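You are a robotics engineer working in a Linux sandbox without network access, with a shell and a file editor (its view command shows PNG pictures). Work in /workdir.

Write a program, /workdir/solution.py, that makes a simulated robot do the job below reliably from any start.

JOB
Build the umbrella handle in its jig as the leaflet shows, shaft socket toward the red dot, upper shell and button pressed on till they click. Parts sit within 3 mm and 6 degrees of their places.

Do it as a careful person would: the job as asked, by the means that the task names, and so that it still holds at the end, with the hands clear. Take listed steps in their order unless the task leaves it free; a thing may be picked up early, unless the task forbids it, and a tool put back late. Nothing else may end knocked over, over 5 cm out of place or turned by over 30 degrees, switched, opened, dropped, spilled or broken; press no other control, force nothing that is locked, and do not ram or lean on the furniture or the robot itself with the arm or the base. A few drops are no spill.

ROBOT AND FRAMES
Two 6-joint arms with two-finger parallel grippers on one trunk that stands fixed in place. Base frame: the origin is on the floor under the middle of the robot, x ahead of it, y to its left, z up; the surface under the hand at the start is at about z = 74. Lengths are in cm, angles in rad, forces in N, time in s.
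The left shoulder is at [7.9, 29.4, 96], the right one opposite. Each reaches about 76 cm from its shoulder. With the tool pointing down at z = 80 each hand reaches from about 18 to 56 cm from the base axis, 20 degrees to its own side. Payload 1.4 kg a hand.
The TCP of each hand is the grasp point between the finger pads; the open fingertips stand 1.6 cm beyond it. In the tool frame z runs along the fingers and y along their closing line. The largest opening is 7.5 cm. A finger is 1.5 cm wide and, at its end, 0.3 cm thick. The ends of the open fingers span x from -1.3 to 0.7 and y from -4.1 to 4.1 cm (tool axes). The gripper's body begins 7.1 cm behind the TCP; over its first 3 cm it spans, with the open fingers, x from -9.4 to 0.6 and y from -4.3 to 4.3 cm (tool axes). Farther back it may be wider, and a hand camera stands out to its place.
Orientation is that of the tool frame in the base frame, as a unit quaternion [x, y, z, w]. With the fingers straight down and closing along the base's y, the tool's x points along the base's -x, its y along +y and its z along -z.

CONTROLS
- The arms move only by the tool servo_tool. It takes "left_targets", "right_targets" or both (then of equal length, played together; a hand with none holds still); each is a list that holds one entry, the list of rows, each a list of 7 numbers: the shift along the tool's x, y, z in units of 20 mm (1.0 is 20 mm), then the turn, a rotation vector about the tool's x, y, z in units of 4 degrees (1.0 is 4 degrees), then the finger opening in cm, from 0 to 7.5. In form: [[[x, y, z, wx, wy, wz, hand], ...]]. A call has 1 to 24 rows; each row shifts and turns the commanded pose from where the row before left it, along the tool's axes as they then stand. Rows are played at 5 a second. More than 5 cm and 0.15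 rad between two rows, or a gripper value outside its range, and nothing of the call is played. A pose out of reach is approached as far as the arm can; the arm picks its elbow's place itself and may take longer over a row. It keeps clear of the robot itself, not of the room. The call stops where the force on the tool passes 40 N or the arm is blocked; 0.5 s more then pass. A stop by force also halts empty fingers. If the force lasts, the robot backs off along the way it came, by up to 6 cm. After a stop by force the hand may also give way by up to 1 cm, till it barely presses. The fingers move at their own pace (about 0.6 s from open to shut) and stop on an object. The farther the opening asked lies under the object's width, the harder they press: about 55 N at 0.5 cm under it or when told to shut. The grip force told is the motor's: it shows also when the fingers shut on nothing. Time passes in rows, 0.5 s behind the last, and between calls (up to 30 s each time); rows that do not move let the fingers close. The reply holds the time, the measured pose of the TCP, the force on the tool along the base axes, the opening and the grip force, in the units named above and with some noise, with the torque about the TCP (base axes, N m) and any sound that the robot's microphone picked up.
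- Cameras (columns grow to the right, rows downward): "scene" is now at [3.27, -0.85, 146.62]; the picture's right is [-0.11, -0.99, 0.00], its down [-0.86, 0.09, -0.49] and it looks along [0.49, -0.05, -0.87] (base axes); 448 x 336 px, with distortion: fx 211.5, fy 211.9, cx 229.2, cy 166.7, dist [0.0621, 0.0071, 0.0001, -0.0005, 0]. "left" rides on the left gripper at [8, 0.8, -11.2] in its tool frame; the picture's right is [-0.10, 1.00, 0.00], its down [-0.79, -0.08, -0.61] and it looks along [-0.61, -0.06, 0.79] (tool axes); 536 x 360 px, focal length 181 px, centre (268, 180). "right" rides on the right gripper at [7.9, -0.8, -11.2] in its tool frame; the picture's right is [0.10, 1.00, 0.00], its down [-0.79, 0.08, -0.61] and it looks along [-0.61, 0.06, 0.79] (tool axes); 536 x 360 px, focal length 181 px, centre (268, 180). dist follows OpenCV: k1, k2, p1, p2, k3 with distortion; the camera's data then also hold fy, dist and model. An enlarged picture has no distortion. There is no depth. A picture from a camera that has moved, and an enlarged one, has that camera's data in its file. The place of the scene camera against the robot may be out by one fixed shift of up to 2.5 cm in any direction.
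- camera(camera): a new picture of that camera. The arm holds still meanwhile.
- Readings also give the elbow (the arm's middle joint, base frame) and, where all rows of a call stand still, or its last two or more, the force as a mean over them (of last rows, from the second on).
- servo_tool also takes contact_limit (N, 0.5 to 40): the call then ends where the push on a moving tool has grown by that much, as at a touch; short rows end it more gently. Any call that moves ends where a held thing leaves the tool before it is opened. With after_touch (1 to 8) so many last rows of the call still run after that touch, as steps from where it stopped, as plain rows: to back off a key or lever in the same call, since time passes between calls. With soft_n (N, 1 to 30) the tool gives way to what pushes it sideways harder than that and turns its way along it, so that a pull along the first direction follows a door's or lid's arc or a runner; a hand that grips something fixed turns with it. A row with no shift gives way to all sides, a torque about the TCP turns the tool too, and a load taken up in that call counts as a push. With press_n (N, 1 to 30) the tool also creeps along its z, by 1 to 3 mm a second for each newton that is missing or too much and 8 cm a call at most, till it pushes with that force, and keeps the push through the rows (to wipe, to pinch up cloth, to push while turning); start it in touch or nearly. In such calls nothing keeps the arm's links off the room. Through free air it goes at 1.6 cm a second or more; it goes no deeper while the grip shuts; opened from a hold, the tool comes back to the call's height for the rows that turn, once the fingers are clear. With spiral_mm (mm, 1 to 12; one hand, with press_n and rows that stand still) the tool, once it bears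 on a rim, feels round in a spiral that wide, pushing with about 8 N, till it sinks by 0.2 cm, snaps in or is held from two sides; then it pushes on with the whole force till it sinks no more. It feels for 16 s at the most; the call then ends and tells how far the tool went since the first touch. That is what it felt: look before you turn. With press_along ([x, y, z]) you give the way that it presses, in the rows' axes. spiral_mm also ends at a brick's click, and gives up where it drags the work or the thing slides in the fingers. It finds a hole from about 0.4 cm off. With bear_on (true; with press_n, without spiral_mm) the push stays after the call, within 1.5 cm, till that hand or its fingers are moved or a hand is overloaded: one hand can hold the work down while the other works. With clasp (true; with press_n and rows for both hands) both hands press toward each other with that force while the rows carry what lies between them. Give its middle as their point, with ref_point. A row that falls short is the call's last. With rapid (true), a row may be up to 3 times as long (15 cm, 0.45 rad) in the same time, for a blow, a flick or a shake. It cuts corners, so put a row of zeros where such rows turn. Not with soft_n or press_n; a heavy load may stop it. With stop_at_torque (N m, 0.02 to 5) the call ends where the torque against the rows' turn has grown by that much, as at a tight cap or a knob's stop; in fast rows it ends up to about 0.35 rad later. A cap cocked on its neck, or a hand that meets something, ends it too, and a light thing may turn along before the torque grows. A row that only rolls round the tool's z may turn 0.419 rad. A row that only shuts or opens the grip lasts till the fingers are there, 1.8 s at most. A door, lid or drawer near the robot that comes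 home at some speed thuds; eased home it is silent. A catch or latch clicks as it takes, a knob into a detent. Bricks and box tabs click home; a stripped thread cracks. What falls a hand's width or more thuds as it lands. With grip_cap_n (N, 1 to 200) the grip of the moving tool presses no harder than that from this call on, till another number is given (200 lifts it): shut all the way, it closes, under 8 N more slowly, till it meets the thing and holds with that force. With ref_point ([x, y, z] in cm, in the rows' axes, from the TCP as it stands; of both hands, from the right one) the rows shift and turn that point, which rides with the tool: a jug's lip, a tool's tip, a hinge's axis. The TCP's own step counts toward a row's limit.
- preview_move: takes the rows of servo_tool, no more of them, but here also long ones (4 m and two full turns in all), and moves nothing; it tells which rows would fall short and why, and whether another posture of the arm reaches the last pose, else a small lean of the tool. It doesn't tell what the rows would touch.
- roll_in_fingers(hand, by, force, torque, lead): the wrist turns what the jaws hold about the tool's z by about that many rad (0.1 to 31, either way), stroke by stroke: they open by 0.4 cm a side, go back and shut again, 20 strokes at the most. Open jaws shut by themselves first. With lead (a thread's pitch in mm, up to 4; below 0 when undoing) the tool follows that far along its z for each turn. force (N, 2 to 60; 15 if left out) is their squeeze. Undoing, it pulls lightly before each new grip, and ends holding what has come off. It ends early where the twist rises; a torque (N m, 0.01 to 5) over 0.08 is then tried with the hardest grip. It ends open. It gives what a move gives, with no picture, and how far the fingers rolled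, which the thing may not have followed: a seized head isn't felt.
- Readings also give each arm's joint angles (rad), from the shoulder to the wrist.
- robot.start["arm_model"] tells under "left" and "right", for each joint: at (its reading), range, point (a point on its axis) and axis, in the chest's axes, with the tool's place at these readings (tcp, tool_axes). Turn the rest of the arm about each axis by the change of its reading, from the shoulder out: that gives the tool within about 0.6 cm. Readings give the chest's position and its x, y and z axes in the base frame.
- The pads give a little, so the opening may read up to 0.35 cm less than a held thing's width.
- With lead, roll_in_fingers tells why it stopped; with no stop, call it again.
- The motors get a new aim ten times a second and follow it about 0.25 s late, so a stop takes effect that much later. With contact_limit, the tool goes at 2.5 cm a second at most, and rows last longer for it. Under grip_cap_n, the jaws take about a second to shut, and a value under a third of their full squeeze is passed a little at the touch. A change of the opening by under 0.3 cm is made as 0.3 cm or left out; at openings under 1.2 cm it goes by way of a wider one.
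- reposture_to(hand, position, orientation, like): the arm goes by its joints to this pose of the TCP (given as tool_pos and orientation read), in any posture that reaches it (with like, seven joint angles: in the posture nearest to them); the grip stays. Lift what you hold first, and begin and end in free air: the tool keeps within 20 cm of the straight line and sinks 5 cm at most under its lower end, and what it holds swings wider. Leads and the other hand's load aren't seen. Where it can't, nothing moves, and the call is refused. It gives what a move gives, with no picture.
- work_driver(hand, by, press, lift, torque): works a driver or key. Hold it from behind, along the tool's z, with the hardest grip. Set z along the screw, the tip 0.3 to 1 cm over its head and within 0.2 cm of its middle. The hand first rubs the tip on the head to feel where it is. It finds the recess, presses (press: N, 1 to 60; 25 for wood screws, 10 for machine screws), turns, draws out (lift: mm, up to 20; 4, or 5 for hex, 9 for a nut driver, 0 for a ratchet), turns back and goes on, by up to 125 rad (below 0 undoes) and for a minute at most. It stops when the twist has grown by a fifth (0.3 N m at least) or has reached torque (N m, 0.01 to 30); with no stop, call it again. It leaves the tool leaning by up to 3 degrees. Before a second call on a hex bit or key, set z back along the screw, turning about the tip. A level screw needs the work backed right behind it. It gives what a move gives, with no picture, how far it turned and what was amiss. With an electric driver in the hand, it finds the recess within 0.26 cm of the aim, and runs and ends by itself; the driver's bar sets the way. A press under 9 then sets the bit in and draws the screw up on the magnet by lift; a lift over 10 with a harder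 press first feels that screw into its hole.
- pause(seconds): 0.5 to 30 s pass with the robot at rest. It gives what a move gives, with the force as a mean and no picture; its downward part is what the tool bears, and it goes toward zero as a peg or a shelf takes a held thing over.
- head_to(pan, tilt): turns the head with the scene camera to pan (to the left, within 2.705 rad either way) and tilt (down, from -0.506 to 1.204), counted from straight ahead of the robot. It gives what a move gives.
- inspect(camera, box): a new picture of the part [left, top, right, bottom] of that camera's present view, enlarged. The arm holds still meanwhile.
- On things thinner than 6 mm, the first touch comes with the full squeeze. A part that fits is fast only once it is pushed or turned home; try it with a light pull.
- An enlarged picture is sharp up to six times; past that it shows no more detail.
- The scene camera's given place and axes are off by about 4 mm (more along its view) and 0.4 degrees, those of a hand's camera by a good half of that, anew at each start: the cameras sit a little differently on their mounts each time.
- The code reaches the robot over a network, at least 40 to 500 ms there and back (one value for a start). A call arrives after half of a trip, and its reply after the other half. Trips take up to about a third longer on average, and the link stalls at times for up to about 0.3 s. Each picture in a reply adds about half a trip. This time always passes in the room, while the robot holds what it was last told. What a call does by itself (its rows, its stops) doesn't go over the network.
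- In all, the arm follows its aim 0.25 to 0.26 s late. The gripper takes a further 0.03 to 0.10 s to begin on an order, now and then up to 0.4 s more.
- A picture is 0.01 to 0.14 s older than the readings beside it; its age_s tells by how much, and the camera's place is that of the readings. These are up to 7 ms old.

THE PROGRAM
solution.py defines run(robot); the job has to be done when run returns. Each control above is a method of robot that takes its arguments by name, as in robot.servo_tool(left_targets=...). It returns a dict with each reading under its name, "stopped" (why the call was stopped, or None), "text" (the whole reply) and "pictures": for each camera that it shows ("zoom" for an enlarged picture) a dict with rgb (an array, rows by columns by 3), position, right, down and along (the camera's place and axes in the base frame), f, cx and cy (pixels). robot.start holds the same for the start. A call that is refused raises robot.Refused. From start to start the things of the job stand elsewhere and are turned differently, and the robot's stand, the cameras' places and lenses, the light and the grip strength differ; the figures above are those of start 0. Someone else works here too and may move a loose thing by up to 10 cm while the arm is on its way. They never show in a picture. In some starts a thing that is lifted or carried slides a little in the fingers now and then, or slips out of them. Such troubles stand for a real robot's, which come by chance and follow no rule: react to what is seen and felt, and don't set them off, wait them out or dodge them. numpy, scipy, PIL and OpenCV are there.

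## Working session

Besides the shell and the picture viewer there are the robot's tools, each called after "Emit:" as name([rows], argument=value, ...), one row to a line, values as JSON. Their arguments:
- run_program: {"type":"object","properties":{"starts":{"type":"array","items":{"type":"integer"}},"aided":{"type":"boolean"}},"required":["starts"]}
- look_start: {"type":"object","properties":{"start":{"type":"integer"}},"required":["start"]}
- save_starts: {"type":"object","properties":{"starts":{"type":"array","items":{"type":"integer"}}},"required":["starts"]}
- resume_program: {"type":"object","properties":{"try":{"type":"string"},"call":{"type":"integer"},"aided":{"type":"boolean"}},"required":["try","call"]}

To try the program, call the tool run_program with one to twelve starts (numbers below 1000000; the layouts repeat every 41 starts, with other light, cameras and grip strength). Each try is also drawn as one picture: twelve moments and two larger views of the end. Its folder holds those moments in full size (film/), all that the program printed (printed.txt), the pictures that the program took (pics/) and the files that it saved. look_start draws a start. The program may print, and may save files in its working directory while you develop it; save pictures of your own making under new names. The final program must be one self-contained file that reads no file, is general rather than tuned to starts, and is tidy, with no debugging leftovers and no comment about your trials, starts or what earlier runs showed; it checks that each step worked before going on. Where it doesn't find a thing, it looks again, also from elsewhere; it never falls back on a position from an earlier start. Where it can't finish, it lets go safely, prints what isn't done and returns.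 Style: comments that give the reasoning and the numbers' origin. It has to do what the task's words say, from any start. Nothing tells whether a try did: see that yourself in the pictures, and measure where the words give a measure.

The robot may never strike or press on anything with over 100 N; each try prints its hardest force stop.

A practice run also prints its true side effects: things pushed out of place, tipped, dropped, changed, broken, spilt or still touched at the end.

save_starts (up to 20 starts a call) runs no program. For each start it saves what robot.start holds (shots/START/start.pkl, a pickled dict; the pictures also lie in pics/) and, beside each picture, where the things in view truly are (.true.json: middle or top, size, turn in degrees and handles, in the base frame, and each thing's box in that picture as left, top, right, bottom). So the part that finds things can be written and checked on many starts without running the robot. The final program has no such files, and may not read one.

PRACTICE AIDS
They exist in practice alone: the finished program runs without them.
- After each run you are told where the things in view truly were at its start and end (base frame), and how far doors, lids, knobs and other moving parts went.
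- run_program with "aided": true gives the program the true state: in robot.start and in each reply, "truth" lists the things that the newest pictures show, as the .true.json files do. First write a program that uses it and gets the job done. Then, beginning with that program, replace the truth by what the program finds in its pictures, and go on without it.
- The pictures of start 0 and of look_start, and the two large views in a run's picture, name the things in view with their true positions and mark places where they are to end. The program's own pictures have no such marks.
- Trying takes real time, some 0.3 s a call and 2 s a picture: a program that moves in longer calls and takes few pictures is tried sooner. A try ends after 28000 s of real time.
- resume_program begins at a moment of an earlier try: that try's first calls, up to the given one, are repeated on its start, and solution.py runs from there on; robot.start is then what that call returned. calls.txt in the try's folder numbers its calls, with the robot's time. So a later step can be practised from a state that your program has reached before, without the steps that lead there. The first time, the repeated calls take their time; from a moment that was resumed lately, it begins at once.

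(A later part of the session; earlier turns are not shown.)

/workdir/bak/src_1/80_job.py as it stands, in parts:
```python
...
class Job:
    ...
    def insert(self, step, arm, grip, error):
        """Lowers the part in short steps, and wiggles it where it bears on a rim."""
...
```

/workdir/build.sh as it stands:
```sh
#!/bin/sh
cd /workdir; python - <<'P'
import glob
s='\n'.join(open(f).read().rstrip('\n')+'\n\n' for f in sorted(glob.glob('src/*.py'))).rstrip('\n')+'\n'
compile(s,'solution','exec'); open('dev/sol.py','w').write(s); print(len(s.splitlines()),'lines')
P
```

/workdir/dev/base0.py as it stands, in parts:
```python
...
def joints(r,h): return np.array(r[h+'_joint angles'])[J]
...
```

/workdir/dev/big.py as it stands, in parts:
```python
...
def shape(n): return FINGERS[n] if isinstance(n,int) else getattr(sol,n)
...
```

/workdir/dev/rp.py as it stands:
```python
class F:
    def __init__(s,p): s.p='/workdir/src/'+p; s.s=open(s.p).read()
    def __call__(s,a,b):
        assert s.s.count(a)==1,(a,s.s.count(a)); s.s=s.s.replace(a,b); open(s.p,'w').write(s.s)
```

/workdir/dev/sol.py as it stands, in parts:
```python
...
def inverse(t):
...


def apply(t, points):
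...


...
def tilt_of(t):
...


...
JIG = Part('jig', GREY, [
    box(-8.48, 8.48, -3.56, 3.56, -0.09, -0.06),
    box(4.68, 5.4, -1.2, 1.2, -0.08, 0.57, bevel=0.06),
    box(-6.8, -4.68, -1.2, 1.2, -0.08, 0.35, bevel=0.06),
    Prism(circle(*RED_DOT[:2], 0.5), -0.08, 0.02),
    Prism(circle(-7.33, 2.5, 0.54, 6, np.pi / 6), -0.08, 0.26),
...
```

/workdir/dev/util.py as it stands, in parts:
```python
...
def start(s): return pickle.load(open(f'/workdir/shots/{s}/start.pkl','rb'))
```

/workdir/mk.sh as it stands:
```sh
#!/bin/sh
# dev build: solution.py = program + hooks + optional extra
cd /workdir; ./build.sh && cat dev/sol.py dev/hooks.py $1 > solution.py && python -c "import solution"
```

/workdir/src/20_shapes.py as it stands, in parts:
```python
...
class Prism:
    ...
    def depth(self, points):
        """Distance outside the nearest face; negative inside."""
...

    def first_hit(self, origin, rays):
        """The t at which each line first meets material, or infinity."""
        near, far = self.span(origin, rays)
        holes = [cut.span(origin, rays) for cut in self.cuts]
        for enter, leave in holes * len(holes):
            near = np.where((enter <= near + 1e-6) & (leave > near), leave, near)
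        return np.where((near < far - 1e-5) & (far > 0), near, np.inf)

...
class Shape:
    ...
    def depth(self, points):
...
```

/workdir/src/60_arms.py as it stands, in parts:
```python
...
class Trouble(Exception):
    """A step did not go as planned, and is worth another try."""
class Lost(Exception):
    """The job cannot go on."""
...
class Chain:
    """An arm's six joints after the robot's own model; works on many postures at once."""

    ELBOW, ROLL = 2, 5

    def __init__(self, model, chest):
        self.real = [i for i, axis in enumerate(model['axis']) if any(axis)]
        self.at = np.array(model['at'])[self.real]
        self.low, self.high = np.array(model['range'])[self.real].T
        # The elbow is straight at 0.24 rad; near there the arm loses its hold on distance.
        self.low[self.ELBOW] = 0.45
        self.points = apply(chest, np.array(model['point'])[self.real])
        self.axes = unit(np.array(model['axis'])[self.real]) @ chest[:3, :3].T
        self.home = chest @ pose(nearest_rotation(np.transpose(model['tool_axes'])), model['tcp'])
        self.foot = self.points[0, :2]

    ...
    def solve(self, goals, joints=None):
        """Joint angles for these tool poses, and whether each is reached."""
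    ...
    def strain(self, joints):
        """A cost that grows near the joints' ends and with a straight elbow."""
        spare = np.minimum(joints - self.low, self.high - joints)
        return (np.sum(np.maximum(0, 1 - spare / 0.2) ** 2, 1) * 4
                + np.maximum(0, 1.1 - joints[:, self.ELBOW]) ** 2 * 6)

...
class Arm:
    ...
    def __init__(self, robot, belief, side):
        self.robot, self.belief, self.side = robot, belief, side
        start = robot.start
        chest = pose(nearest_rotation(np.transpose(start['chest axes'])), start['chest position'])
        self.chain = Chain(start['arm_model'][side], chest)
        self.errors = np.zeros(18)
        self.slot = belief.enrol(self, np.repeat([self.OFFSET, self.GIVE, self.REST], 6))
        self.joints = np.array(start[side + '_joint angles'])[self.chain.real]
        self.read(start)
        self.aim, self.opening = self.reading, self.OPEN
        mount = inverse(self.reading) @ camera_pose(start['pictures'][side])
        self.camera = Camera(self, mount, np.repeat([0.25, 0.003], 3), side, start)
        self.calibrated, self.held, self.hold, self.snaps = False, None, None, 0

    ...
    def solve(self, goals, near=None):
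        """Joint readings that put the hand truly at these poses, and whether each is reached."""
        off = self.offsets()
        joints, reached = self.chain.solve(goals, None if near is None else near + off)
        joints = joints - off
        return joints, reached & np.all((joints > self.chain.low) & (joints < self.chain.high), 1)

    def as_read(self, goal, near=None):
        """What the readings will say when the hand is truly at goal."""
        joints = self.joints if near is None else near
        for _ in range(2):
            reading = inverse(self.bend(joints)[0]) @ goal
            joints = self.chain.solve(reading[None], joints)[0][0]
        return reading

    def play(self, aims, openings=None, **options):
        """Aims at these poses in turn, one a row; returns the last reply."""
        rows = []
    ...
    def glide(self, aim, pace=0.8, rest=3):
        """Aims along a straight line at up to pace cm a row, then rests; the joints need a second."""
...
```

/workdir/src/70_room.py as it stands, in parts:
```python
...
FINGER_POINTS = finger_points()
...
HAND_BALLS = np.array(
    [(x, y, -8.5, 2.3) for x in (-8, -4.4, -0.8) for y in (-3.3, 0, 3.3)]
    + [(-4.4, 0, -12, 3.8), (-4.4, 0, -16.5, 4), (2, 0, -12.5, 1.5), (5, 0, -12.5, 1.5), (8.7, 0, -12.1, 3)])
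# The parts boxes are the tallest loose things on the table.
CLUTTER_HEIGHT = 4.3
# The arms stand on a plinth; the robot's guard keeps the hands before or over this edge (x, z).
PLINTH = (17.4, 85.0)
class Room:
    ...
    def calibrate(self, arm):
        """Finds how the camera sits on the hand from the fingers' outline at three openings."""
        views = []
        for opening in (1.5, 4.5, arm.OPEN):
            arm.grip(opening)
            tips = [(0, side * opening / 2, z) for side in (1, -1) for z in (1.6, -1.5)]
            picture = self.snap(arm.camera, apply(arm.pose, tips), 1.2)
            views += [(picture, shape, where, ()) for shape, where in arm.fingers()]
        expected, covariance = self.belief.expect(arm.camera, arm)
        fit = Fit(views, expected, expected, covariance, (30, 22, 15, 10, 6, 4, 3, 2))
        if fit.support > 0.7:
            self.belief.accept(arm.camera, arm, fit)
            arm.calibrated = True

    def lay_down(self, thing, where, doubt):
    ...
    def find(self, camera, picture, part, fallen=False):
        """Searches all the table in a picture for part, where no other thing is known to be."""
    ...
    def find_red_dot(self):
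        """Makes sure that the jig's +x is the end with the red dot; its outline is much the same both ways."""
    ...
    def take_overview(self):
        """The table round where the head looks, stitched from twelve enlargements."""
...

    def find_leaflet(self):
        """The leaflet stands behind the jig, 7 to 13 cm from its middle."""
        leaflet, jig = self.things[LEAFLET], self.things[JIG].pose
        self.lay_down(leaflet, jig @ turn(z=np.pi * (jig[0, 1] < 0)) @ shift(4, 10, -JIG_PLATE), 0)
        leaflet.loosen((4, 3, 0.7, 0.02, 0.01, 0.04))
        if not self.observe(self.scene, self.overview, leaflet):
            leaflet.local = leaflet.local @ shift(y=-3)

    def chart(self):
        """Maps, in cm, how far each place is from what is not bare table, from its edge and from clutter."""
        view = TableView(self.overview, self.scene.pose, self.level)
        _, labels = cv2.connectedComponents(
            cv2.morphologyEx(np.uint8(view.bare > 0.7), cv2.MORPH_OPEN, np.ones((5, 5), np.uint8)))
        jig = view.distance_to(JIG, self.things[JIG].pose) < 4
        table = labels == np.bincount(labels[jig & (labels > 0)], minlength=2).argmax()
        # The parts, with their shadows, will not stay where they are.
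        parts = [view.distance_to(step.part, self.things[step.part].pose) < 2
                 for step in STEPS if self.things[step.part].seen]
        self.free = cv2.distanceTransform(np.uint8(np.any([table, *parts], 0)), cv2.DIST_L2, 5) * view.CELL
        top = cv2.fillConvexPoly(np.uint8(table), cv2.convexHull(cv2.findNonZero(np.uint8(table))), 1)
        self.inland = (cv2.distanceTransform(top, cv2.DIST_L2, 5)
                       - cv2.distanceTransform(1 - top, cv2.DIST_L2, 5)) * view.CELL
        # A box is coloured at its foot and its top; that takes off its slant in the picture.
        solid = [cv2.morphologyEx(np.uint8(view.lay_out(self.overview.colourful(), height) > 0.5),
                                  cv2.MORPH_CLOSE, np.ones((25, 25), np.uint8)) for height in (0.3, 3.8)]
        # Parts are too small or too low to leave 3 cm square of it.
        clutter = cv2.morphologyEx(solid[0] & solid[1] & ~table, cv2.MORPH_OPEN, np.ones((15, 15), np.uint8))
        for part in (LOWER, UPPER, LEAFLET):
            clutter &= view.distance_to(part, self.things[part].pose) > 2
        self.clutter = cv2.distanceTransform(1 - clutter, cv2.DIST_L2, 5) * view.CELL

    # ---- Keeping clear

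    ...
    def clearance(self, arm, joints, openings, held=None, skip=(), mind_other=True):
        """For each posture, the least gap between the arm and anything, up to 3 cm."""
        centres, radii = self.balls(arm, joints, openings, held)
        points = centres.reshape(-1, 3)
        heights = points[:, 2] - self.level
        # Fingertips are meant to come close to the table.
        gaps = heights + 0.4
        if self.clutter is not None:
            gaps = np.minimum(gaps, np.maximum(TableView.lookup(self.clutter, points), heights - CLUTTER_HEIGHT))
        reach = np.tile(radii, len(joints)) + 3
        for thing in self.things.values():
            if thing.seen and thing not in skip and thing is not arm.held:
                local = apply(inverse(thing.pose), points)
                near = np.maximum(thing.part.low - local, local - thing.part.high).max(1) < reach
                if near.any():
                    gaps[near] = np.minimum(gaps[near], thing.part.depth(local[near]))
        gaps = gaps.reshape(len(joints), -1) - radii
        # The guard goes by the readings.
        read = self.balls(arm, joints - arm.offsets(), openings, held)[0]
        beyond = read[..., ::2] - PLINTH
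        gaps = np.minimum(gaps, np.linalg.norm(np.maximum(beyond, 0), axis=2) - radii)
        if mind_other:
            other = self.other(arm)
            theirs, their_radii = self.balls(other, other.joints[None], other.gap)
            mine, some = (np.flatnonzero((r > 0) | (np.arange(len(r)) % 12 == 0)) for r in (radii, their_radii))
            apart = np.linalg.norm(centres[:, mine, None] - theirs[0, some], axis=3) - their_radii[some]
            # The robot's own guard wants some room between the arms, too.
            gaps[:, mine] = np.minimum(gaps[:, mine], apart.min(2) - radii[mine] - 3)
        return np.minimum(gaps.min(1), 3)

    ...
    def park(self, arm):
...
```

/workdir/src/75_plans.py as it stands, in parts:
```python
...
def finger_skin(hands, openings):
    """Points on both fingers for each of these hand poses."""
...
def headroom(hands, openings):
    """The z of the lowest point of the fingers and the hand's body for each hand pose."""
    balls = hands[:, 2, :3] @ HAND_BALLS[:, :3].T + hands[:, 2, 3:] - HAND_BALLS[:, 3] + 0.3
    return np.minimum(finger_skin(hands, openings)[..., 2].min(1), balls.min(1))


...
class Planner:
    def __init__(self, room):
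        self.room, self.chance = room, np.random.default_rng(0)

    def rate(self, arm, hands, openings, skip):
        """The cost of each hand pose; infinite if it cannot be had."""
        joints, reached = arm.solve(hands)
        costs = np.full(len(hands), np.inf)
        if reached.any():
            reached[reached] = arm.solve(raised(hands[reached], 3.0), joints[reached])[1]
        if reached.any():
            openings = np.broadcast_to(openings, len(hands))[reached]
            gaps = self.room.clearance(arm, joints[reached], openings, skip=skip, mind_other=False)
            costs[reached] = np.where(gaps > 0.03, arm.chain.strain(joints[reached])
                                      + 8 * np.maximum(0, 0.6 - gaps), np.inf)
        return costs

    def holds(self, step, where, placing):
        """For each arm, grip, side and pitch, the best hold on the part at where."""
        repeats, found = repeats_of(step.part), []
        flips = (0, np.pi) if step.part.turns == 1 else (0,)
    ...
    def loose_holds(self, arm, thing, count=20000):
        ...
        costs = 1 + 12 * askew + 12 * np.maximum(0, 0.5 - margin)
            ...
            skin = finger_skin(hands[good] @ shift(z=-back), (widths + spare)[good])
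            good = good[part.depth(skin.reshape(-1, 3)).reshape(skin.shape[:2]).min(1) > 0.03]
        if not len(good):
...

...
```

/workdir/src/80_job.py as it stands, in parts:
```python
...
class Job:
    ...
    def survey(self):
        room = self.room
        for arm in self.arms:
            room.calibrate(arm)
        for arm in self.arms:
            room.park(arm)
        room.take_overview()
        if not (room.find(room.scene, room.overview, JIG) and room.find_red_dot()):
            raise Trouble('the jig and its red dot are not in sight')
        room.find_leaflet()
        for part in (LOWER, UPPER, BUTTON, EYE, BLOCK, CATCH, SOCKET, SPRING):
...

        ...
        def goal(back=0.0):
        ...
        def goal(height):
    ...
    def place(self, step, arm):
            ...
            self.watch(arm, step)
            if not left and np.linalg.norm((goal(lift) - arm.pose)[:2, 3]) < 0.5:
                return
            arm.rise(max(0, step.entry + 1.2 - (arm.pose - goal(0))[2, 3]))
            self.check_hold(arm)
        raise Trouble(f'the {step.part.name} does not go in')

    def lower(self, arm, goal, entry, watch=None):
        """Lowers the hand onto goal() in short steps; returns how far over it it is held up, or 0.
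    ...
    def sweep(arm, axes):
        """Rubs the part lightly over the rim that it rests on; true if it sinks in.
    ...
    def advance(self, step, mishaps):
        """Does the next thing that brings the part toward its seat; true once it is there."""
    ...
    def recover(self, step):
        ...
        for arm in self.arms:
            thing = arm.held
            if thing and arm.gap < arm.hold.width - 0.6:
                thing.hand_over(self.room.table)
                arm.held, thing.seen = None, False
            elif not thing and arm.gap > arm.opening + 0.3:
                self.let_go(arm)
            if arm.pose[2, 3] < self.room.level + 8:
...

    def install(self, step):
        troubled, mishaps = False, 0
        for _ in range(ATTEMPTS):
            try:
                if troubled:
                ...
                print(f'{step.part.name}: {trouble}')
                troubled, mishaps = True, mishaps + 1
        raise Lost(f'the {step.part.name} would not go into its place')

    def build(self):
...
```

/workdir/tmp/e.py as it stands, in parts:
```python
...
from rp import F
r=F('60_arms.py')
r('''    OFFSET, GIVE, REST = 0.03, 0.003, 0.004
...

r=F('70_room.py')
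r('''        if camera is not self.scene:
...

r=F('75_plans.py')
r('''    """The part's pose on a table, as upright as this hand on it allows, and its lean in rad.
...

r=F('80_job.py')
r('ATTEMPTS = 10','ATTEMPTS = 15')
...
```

```bash
cd /workdir; python - <<'P'
import sys; sys.path.insert(0,'dev')
from rp import F
r=F('20_shapes.py')
r('''    def first_hit(self, origin, rays):
        return np.min([p.first_hit(origin, rays) for p in self.prisms], 0)
''','''    def gap(self, points, most):
        """The depth of the points within most of the bounding box; of the others, their distance from it."""
        out = np.maximum(self.low - points, points - self.high).max(-1)
        near = out < most
        out[near] = self.depth(points[near])
        return out

    def first_hit(self, origin, rays):
        return np.min([p.first_hit(origin, rays) for p in self.prisms], 0)
''')
r=F('60_arms.py')
r('''    ELBOW, ROLL = 2, 5
''','''    ELBOW, ROLL = 2, 5
    # The elbow is straight at 0.24 rad. Within 0.3 rad of that, a newton along the arm
    # hardly shows at the motors: the hand shakes, and friction passes for a large force.
    LEAST_BEND = 0.54
''')
r('''        # The elbow is straight at 0.24 rad; near there the arm loses its hold on distance.
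        self.low[self.ELBOW] = 0.45
''','''        self.low[self.ELBOW] = 0.3
''')
r("np.maximum(0, 1.1 - joints[:, self.ELBOW]) ** 2 * 6)","np.maximum(0, 1.1 - joints[:, self.ELBOW]) ** 2 * 9)")
r('''        return joints, reached & np.all((joints > self.chain.low) & (joints < self.chain.high), 1)
''','''        reached &= np.all((joints > self.chain.low) & (joints < self.chain.high), 1)
        # With a little to spare for corrections.
        return joints, reached & (joints[:, Chain.ELBOW] > Chain.LEAST_BEND + 0.08)
''')
r('''            joints = self.chain.solve(reading[None], joints)[0][0]
        return reading
''','''            joints = self.chain.solve(reading[None], joints)[0][0]
        if joints[Chain.ELBOW] < Chain.LEAST_BEND:
            raise Trouble(f'the {self.side} arm would have to stretch too far')
        return reading
''')
r("self.calibrated, self.held, self.hold, self.snaps = False, None, None, 0","self.held, self.hold, self.snaps = None, None, 0")
r=F('70_room.py')
r('''    + [(-4.4, 0, -12, 3.8), (-4.4, 0, -16.5, 4), (2, 0, -12.5, 1.5), (5, 0, -12.5, 1.5), (8.7, 0, -12.1, 3)])
''','''    + [(-4.4, 0, -12, 3.8), (-4.4, 0, -16.5, 4), (2, 0, -12.5, 1.5), (5, 0, -12.5, 1.5), (8.7, 0, -12.1, 3)]
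    # The camera's line of sight to the fingertips has to stay free, too.
    + [(8 * share, 0, 1.6 - 12.8 * share, 1.2 * share) for share in (0.55, 0.7, 0.85)])
''')
r('''        """Finds how the camera sits on the hand from the fingers' outline at three openings."""''',
  '''        """Finds how the camera sits on the hand from the fingers' outline at three openings; true if they show."""''')
r('''            arm.calibrated = True
''','''        return fit.support > 0.7
''')
r('''                local = apply(inverse(thing.pose), points)
                near = np.maximum(thing.part.low - local, local - thing.part.high).max(1) < reach
                if near.any():
                    gaps[near] = np.minimum(gaps[near], thing.part.depth(local[near]))
''','''                gaps = np.minimum(gaps, thing.part.gap(apply(inverse(thing.pose), points), reach))
''')
r('''    def find_leaflet(self):''','''    def find_jig(self):
        """Takes overviews till one shows the jig: where the head points, then to either side."""
        pan, tilt = self.robot.start['head pan, tilt']
        for aside in (0, 0.05, 0.4, -0.4):
            if aside:
                self.robot.head_to(pan=pan + aside, tilt=tilt)
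            self.take_overview()
            if self.find(self.scene, self.overview, JIG) and self.find_red_dot():
                return
        raise Lost('the jig with its red dot is nowhere in sight')

    def find_leaflet(self):''')
r('''        self.clutter = cv2.distanceTransform(1 - clutter, cv2.DIST_L2, 5) * view.CELL
''','''        self.clutter = cv2.distanceTransform(1 - clutter, cv2.DIST_L2, 5) * view.CELL
        self.overview.cache.clear()
''')
r=F('75_plans.py')
r('''    balls = hands[:, 2, :3] @ HAND_BALLS[:, :3].T + hands[:, 2, 3:] - HAND_BALLS[:, 3] + 0.3
    return np.minimum(finger_skin(hands, openings)[..., 2].min(1), balls.min(1))
''','''    up = hands[:, 2, :3]
    fingers = (up[:, ::2] @ FINGER_POINTS[:, ::2].T
               - np.abs(up[:, 1:2]) * (FINGER_POINTS[:, 1] + np.reshape(openings, (-1, 1)) / 2))
    balls = up @ HAND_BALLS[:, :3].T - HAND_BALLS[:, 3] + 0.3
    return hands[:, 2, 3] + np.minimum(fingers.min(1), balls.min(1))
''')
r('''        self.room, self.chance = room, np.random.default_rng(0)
''','''        self.room, self.chance = room, np.random.default_rng(0)
        # Arms and hand poses at which the present step has gone wrong; the next try should differ.
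        self.mishaps = []
''')
r('''                                      + 8 * np.maximum(0, 0.6 - gaps), np.inf)
        return costs
''','''                                      + 8 * np.maximum(0, 0.6 - gaps), np.inf)
        for failed, hand in self.mishaps:
            # Poses count as alike within 6 cm and 20 degrees.
            costs += 3 * (failed is arm) * np.exp(-np.sum(((hands - hand) / (0.5, 0.5, 0.5, 6)) ** 2, (1, 2)))
        return costs
''')
r("good = good[part.depth(skin.reshape(-1, 3)).reshape(skin.shape[:2]).min(1) > 0.03]","good = good[part.gap(skin, 0.1).min(1) > 0.03]")
r=F('80_job.py')
r('''        for arm in self.arms:
            room.calibrate(arm)
        for arm in self.arms:
            room.park(arm)
        room.take_overview()
        if not (room.find(room.scene, room.overview, JIG) and room.find_red_dot()):
            raise Trouble('the jig and its red dot are not in sight')
''','''        unsure = [arm for arm in self.arms if not room.calibrate(arm)]
        for arm in self.arms:
            room.park(arm)
        # There is another background behind the fingers now.
        for arm in unsure:
            room.calibrate(arm)
        room.find_jig()
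''')
r('''            if not left and np.linalg.norm((goal(lift) - arm.pose)[:2, 3]) < 0.5:
                return
''','''            if not left and np.linalg.norm((goal(lift) - arm.pose)[:2, 3]) < 0.5:
                if step.base is JIG:
                    # The shell's rounded foot can perch 1 mm up on an end stop; rubbed, it slides off.
                    self.lower(arm, lambda: goal(-0.6), np.inf)
                    self.sweep(arm, axes)
                return
''')
r('''            thing = arm.held
            if thing and arm.gap < arm.hold.width - 0.6:
''','''            thing = arm.held
            if thing:
                # A stop halts the fingers; only when they have shut again does their gap tell.
                arm.glide(arm.aim, rest=5)
            if thing and arm.gap < arm.hold.width - 0.6:
''')
r('''        troubled, mishaps = False, 0
''','''        troubled, mishaps = False, 0
        self.planner.mishaps = []
''')
r('''                troubled, mishaps = True, mishaps + 1
''','''                troubled, mishaps = True, mishaps + 1
                self.planner.mishaps += [(arm, arm.pose) for arm in self.arms]
''')
P
./mk.sh; cat dev/p5.py
```

```text
2328 lines
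from p1 import *
for s in map(int,sys.argv[1:]):
    job=world(s); room=job.room
    room.free=np.full(TableView.GRID.shape[:2],9.); room.inland=np.minimum(TableView.GRID[...,0]-20,9); out=[]
    th=job.things[JIG]; lf=job.things[LEAFLET].pose; room.lay_down(th,lf@shift(-1,-10,1),0.1)
    for st in STEPS:
        th=job.things[st.part]
        if st.part in (LOWER,UPPER) or th.seen:
            t0=time.time(); hold,onward=job.planner.plan(st)
            d=(hold is None or hold.cost>7) and job.planner.drag(th)
            if hold is None or onward or d or hold.cost>3: out.append(f"{st.part.name}: {hold and round(hold.cost,1)} {hold and hold.arm.side} {'relay' if onward else ''} {d and (d[2].round(1),round(np.degrees(np.arccos(-d[1][2,2]))))} t{time.time()-t0:.0f}")
        th.seen=True; th.restart(job.things[st.base],st.seat,np.zeros(6))
    print(s,'; '.join(out))
```

```bash
cd /workdir; python - <<'P'
import sys; sys.path.insert(0,'dev')
from rp import F
r=F('75_plans.py')
r("        # Arms and hand poses at which the present step has gone wrong; the next try should differ.","        # Where the hands were each time that the present step went wrong; the next try should differ.")
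r('''        for failed, hand in self.mishaps:
            # Poses count as alike within 6 cm and 20 degrees.
            costs += 3 * (failed is arm) * np.exp(-np.sum(((hands - hand) / (0.5, 0.5, 0.5, 6)) ** 2, (1, 2)))
''','''        for poses in self.mishaps:
            # Poses count as alike within 6 cm and 20 degrees.
            costs += 3 * np.exp(-np.sum(((hands - poses[arm]) / (0.5, 0.5, 0.5, 6)) ** 2, (1, 2)))
''')
r=F('80_job.py')
r('''        troubled, mishaps = False, 0
        self.planner.mishaps = []
''','''        troubled, self.planner.mishaps = False, []
''')
r('''                troubled, mishaps = True, mishaps + 1
                self.planner.mishaps += [(arm, arm.pose) for arm in self.arms]
''','''                troubled = True
                self.planner.mishaps.append({arm: arm.pose for arm in self.arms})
''')
r("self.advance(step, mishaps)","self.advance(step)")
r("def advance(self, step, mishaps):","def advance(self, step):")
r('''        drag = (hold is None or (hold.cost > 7 and mishaps > 1)) and tilt_of(thing.pose) < 0.1 and self.planner.drag(thing)
''','''        hopeless = hold is None or (hold.cost > 7 and len(self.planner.mishaps) > 1)
        drag = hopeless and tilt_of(thing.pose) < 0.1 and self.planner.drag(thing)
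''')
P
sed -i 's/^    job, _S\[.calls.\], _S\[.img.\] = U(open(path, .rb.)).load(); _S\[.job.\] = job; return job/    job, _S["calls"], _S["img"] = U(open(path, "rb")).load(); _S["job"] = job; job.planner.mishaps = []\n    for a in job.arms: a.chain.low[2] = 0.3\n    return job/' dev/hooks.py; ./mk.sh; ls shots | tr '\n' ' '; cat dev/p1.py | head -40
```

```text
2328 lines
0 1 10 11 12 13 14 15 16 17 18 19 2 20 21 22 23 24 25 26 27 28 29 3 30 31 32 33 34 35 36 37 38 39 4 5 6 7 8 9 from t import *
from util import truth,start
import types
def world(s):
    job=Job(types.SimpleNamespace(start=start(s))); room=job.room; T=truth(s)
    for p in PARTS8:
        t=tget(T,p)
        if t: room.lay_down(room.things[p],tpose(t)@shift(*-p.middle[:2]),0.1)
    t=tget(T,LEAFLET)
    if t: room.lay_down(room.things[LEAFLET],shift(*t['centre'][:2],74)@turn(z=np.radians(t['yaw']))@shift(y=-9.65),0.1)
    d=np.full(TableView.GRID.shape[:2],99.)
    for n,t in T.items():
        if 'parts box' in n: d=np.minimum(d,TableView.distance_to(Shape([box(-5.5,5.5,-2.6,2.6,0,4)],2),tpose(t)))
    room.clutter=d
    return job
if __name__=='__main__':
  for s in range(40):
    job=world(s); out=[]
    for st in STEPS:
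        th=job.things[st.part]
        if not th.seen: continue
        best=[]
        for dy in (0,15,30):
            H=[Hold(g,f+np.radians(y),p) for g in st.grips for f in ((0,np.pi) if st.part.turns==1 else (0,)) for y in {dy,-dy} for p in np.radians(np.arange(-20,46,5))]
            best.append(min((job.rate_holds(a,st,H,th.pose,False)[0]+[h.cost/2 for h in H]).min() for a in job.arms))
            if best[0]<2.5: break
        if best[0]>=2.5: out.append(f"{st.part.name} {th.pose[:2,3].round()} d{min(np.linalg.norm(th.pose[:2,3]-a.chain.foot) for a in job.arms):.0f} {np.round(best,1)}")
    if out: print(s,'; '.join(out))
```

```bash
cd /workdir/dev; head -5 t.py; (time python p5.py $(seq 0 19)) > ../tmp/p5a.txt 2>&1 & cd /workdir/dev; (time python p5.py $(seq 20 39)) > ../tmp/p5b.txt 2>&1; wait; cat ../tmp/p5a.txt ../tmp/p5b.txt | cut -c1-330
```

```text
import sys,glob,pickle,time,os
sys.path.insert(0,'/workdir'); from mont import mont
from sol import *
np.set_printoptions(precision=3, suppress=True, linewidth=200)
PARTS8=[LOWER,SOCKET,EYE,BLOCK,SPRING,CATCH,UPPER,BUTTON]
0 lower shell: None None  (array([-3. ,  6.3,  0. ]), 20) t1; shaft socket: None None  (array([-6.8, -1.7,  0. ]), 20) t1; strap eye: None None  (array([-4.6, -5.3,  0. ]), 20) t1; lock block: None None  (array([-6.8, -1.7,  0. ]), 20) t1; spring: None None  (array([-6. ,  3.6,  0. ]), 20) t2; catch: None None  (array([-5.6,  4.
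1 lower shell: 0.0 left relay False t6; strap eye: 0.0 left relay False t7; upper shell: 0.0 right relay False t2
2 strap eye: 0.0 left relay False t2; upper shell: 0.1 right relay False t2
3 lower shell: 0.0 left relay False t8; strap eye: 0.0 left relay False t3; catch: 0.1 right relay False t2; upper shell: 0.3 right relay False t2
4 shaft socket: 0.0 right relay False t12; catch: 0.1 right relay False t3
5 lower shell: 0.0 left relay False t7; lock block: 3.1 left relay False t8; upper shell: 0.2 right relay False t3
6 lower shell: 0.0 left relay False t4; strap eye: 4.4 left  False t0; catch: 0.5 right relay False t4
7 lower shell: 0.2 left relay False t5; strap eye: 0.9 left relay False t2; lock block: 1.3 right relay False t21; upper shell: 0.1 left relay False t4
8 shaft socket: 0.0 right relay False t11; catch: 0.0 left relay False t4; upper shell: 0.4 right relay False t1
9 shaft socket: 1.2 right relay False t3; upper shell: 5.9 right relay False t13
10 strap eye: 4.9 left relay False t2; catch: 2.7 right relay False t9; upper shell: 0.0 left relay False t5
11 lower shell: None None  (array([-6.7,  2.1,  0. ]), 20) t1; shaft socket: None None  (array([-6.3, -3.1,  0. ]), 20) t1; strap eye: None None  (array([-5.8,  4. ,  0. ]), 20) t1; lock block: None None  (array([-6.3,  3. ,  0. ]), 20) t1; catch: None None  (array([-5.5,  4.3,  0. ]), 20) t1; upper shell: None None  (array([-6.
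12 upper shell: 4.1 right relay False t4
13 strap eye: 0.1 right relay False t2; lock block: 0.2 right relay False t3; catch: 1.2 left relay False t2; upper shell: 3.2 left  False t0
14 upper shell: 4.4 right relay False t4; button: 3.9 right  False t1
15 lower shell: 0.0 right relay False t7
16 lower shell: None None  (array([-5.3,  4.6,  0. ]), 20) t1; shaft socket: None None  (array([-4.2,  5.6,  0. ]), 20) t1; strap eye: None None  (array([-5.5,  4.3,  0. ]), 20) t1; lock block: None None  (array([-6.4,  2.8,  0. ]), 20) t1; spring: None None  (array([-5.6,  4.2,  0. ]), 20) t1; catch: None None  (array([-5.4, -4
17 strap eye: 0.0 left relay False t3; lock block: None None  (array([-6.5,  2.6,  0. ]), 59) t6; catch: 2.8 left relay False t6; upper shell: 0.0 left relay False t3
18 lock block: 0.0 left relay False t5; upper shell: 0.1 right relay False t1
19 catch: 0.0 right relay False t3; upper shell: 0.0 right relay False t2

real	4m30.798s
user	3m46.714s
sys	0m11.067s
20 lower shell: 0.0 left relay False t6; strap eye: 4.1 left relay False t2; upper shell: 0.6 right relay False t1
21 lower shell: 4.0 left  False t0; catch: 3.6 right relay False t1
22 lower shell: 1.1 left relay False t12; strap eye: 0.0 left relay False t6; catch: 0.4 left relay False t4; upper shell: 4.9 right relay False t13
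23 catch: 0.0 left relay False t3; upper shell: 0.0 right relay False t2
24 lower shell: 0.0 right relay False t3; shaft socket: 0.0 left relay False t9; catch: 0.1 right relay False t1; upper shell: 0.0 right relay False t1
25 button: 6.1 left relay False t6
26 lower shell: 0.0 left relay False t2; upper shell: 0.4 right relay False t4
27 lower shell: 0.0 left relay False t5; shaft socket: 0.0 right relay False t8; catch: 0.0 left relay False t4
28 lower shell: 0.0 left relay False t5; shaft socket: 0.0 right relay False t8; strap eye: 3.2 right relay False t7; catch: 3.7 right relay False t2
29 lower shell: 0.4 left relay False t6; strap eye: 0.0 left relay False t3; upper shell: 0.3 right relay False t3
30 lower shell: None None  (array([-6.6, -2.3,  0. ]), 20) t1; shaft socket: None None  (array([-7. , -0.5,  0. ]), 41) t1; strap eye: None None  (array([-6.6, -2.4,  0. ]), 20) t1; lock block: None None  (array([-4.5,  5.4,  0. ]), 20) t1; spring: None None  (array([-5.7,  4.1,  0. ]), 20) t1; catch: None None  (array([-6.1,  3
31 lower shell: None None  (array([-6.5,  2.5,  0. ]), 20) t1; shaft socket: None None  (array([-5.5, -4.4,  0. ]), 20) t1; strap eye: None None  (array([-6.9, -0.9,  0. ]), 20) t1; lock block: None None  (array([-5.5,  4.3,  0. ]), 20) t1; spring: None None  (array([0.1, 7. , 0. ]), 20) t2; catch: None None  (array([-1.5, -6.8,
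32 lower shell: 0.0 left relay False t3; shaft socket: 4.3 left relay False t5; upper shell: 5.1 right relay False t9
33 
34 lower shell: 0.0 left relay False t3; shaft socket: 0.0 right relay False t9; strap eye: 4.3 right relay False t5; catch: 0.5 right relay False t1; upper shell: 0.1 right relay False t2
35 lower shell: 0.0 left relay False t6; upper shell: 0.3 right relay False t2
36 strap eye: 0.0 left relay False t2; catch: 0.0 left relay False t2; upper shell: 0.3 right relay False t2
37 shaft socket: None None  (array([-6.7, -2.1,  0. ]), 65) t3; strap eye: 0.0 right relay False t1; upper shell: 0.2 right relay False t1
38 
39 lower shell: 0.0 left relay False t2; catch: 0.0 left relay False t3; upper shell: None None  (array([-5.6, -4.1,  0. ]), 65) t6

real	4m15.153s
user	3m18.627s
sys	0m14.863s
```

```bash
cd /workdir; ./mk.sh; for d in runs/0[01]* runs/02[0-8]*; do rm -rf $d/ov $d/pics; done; du -sh runs
```

```text
2328 lines
17G	runs
```

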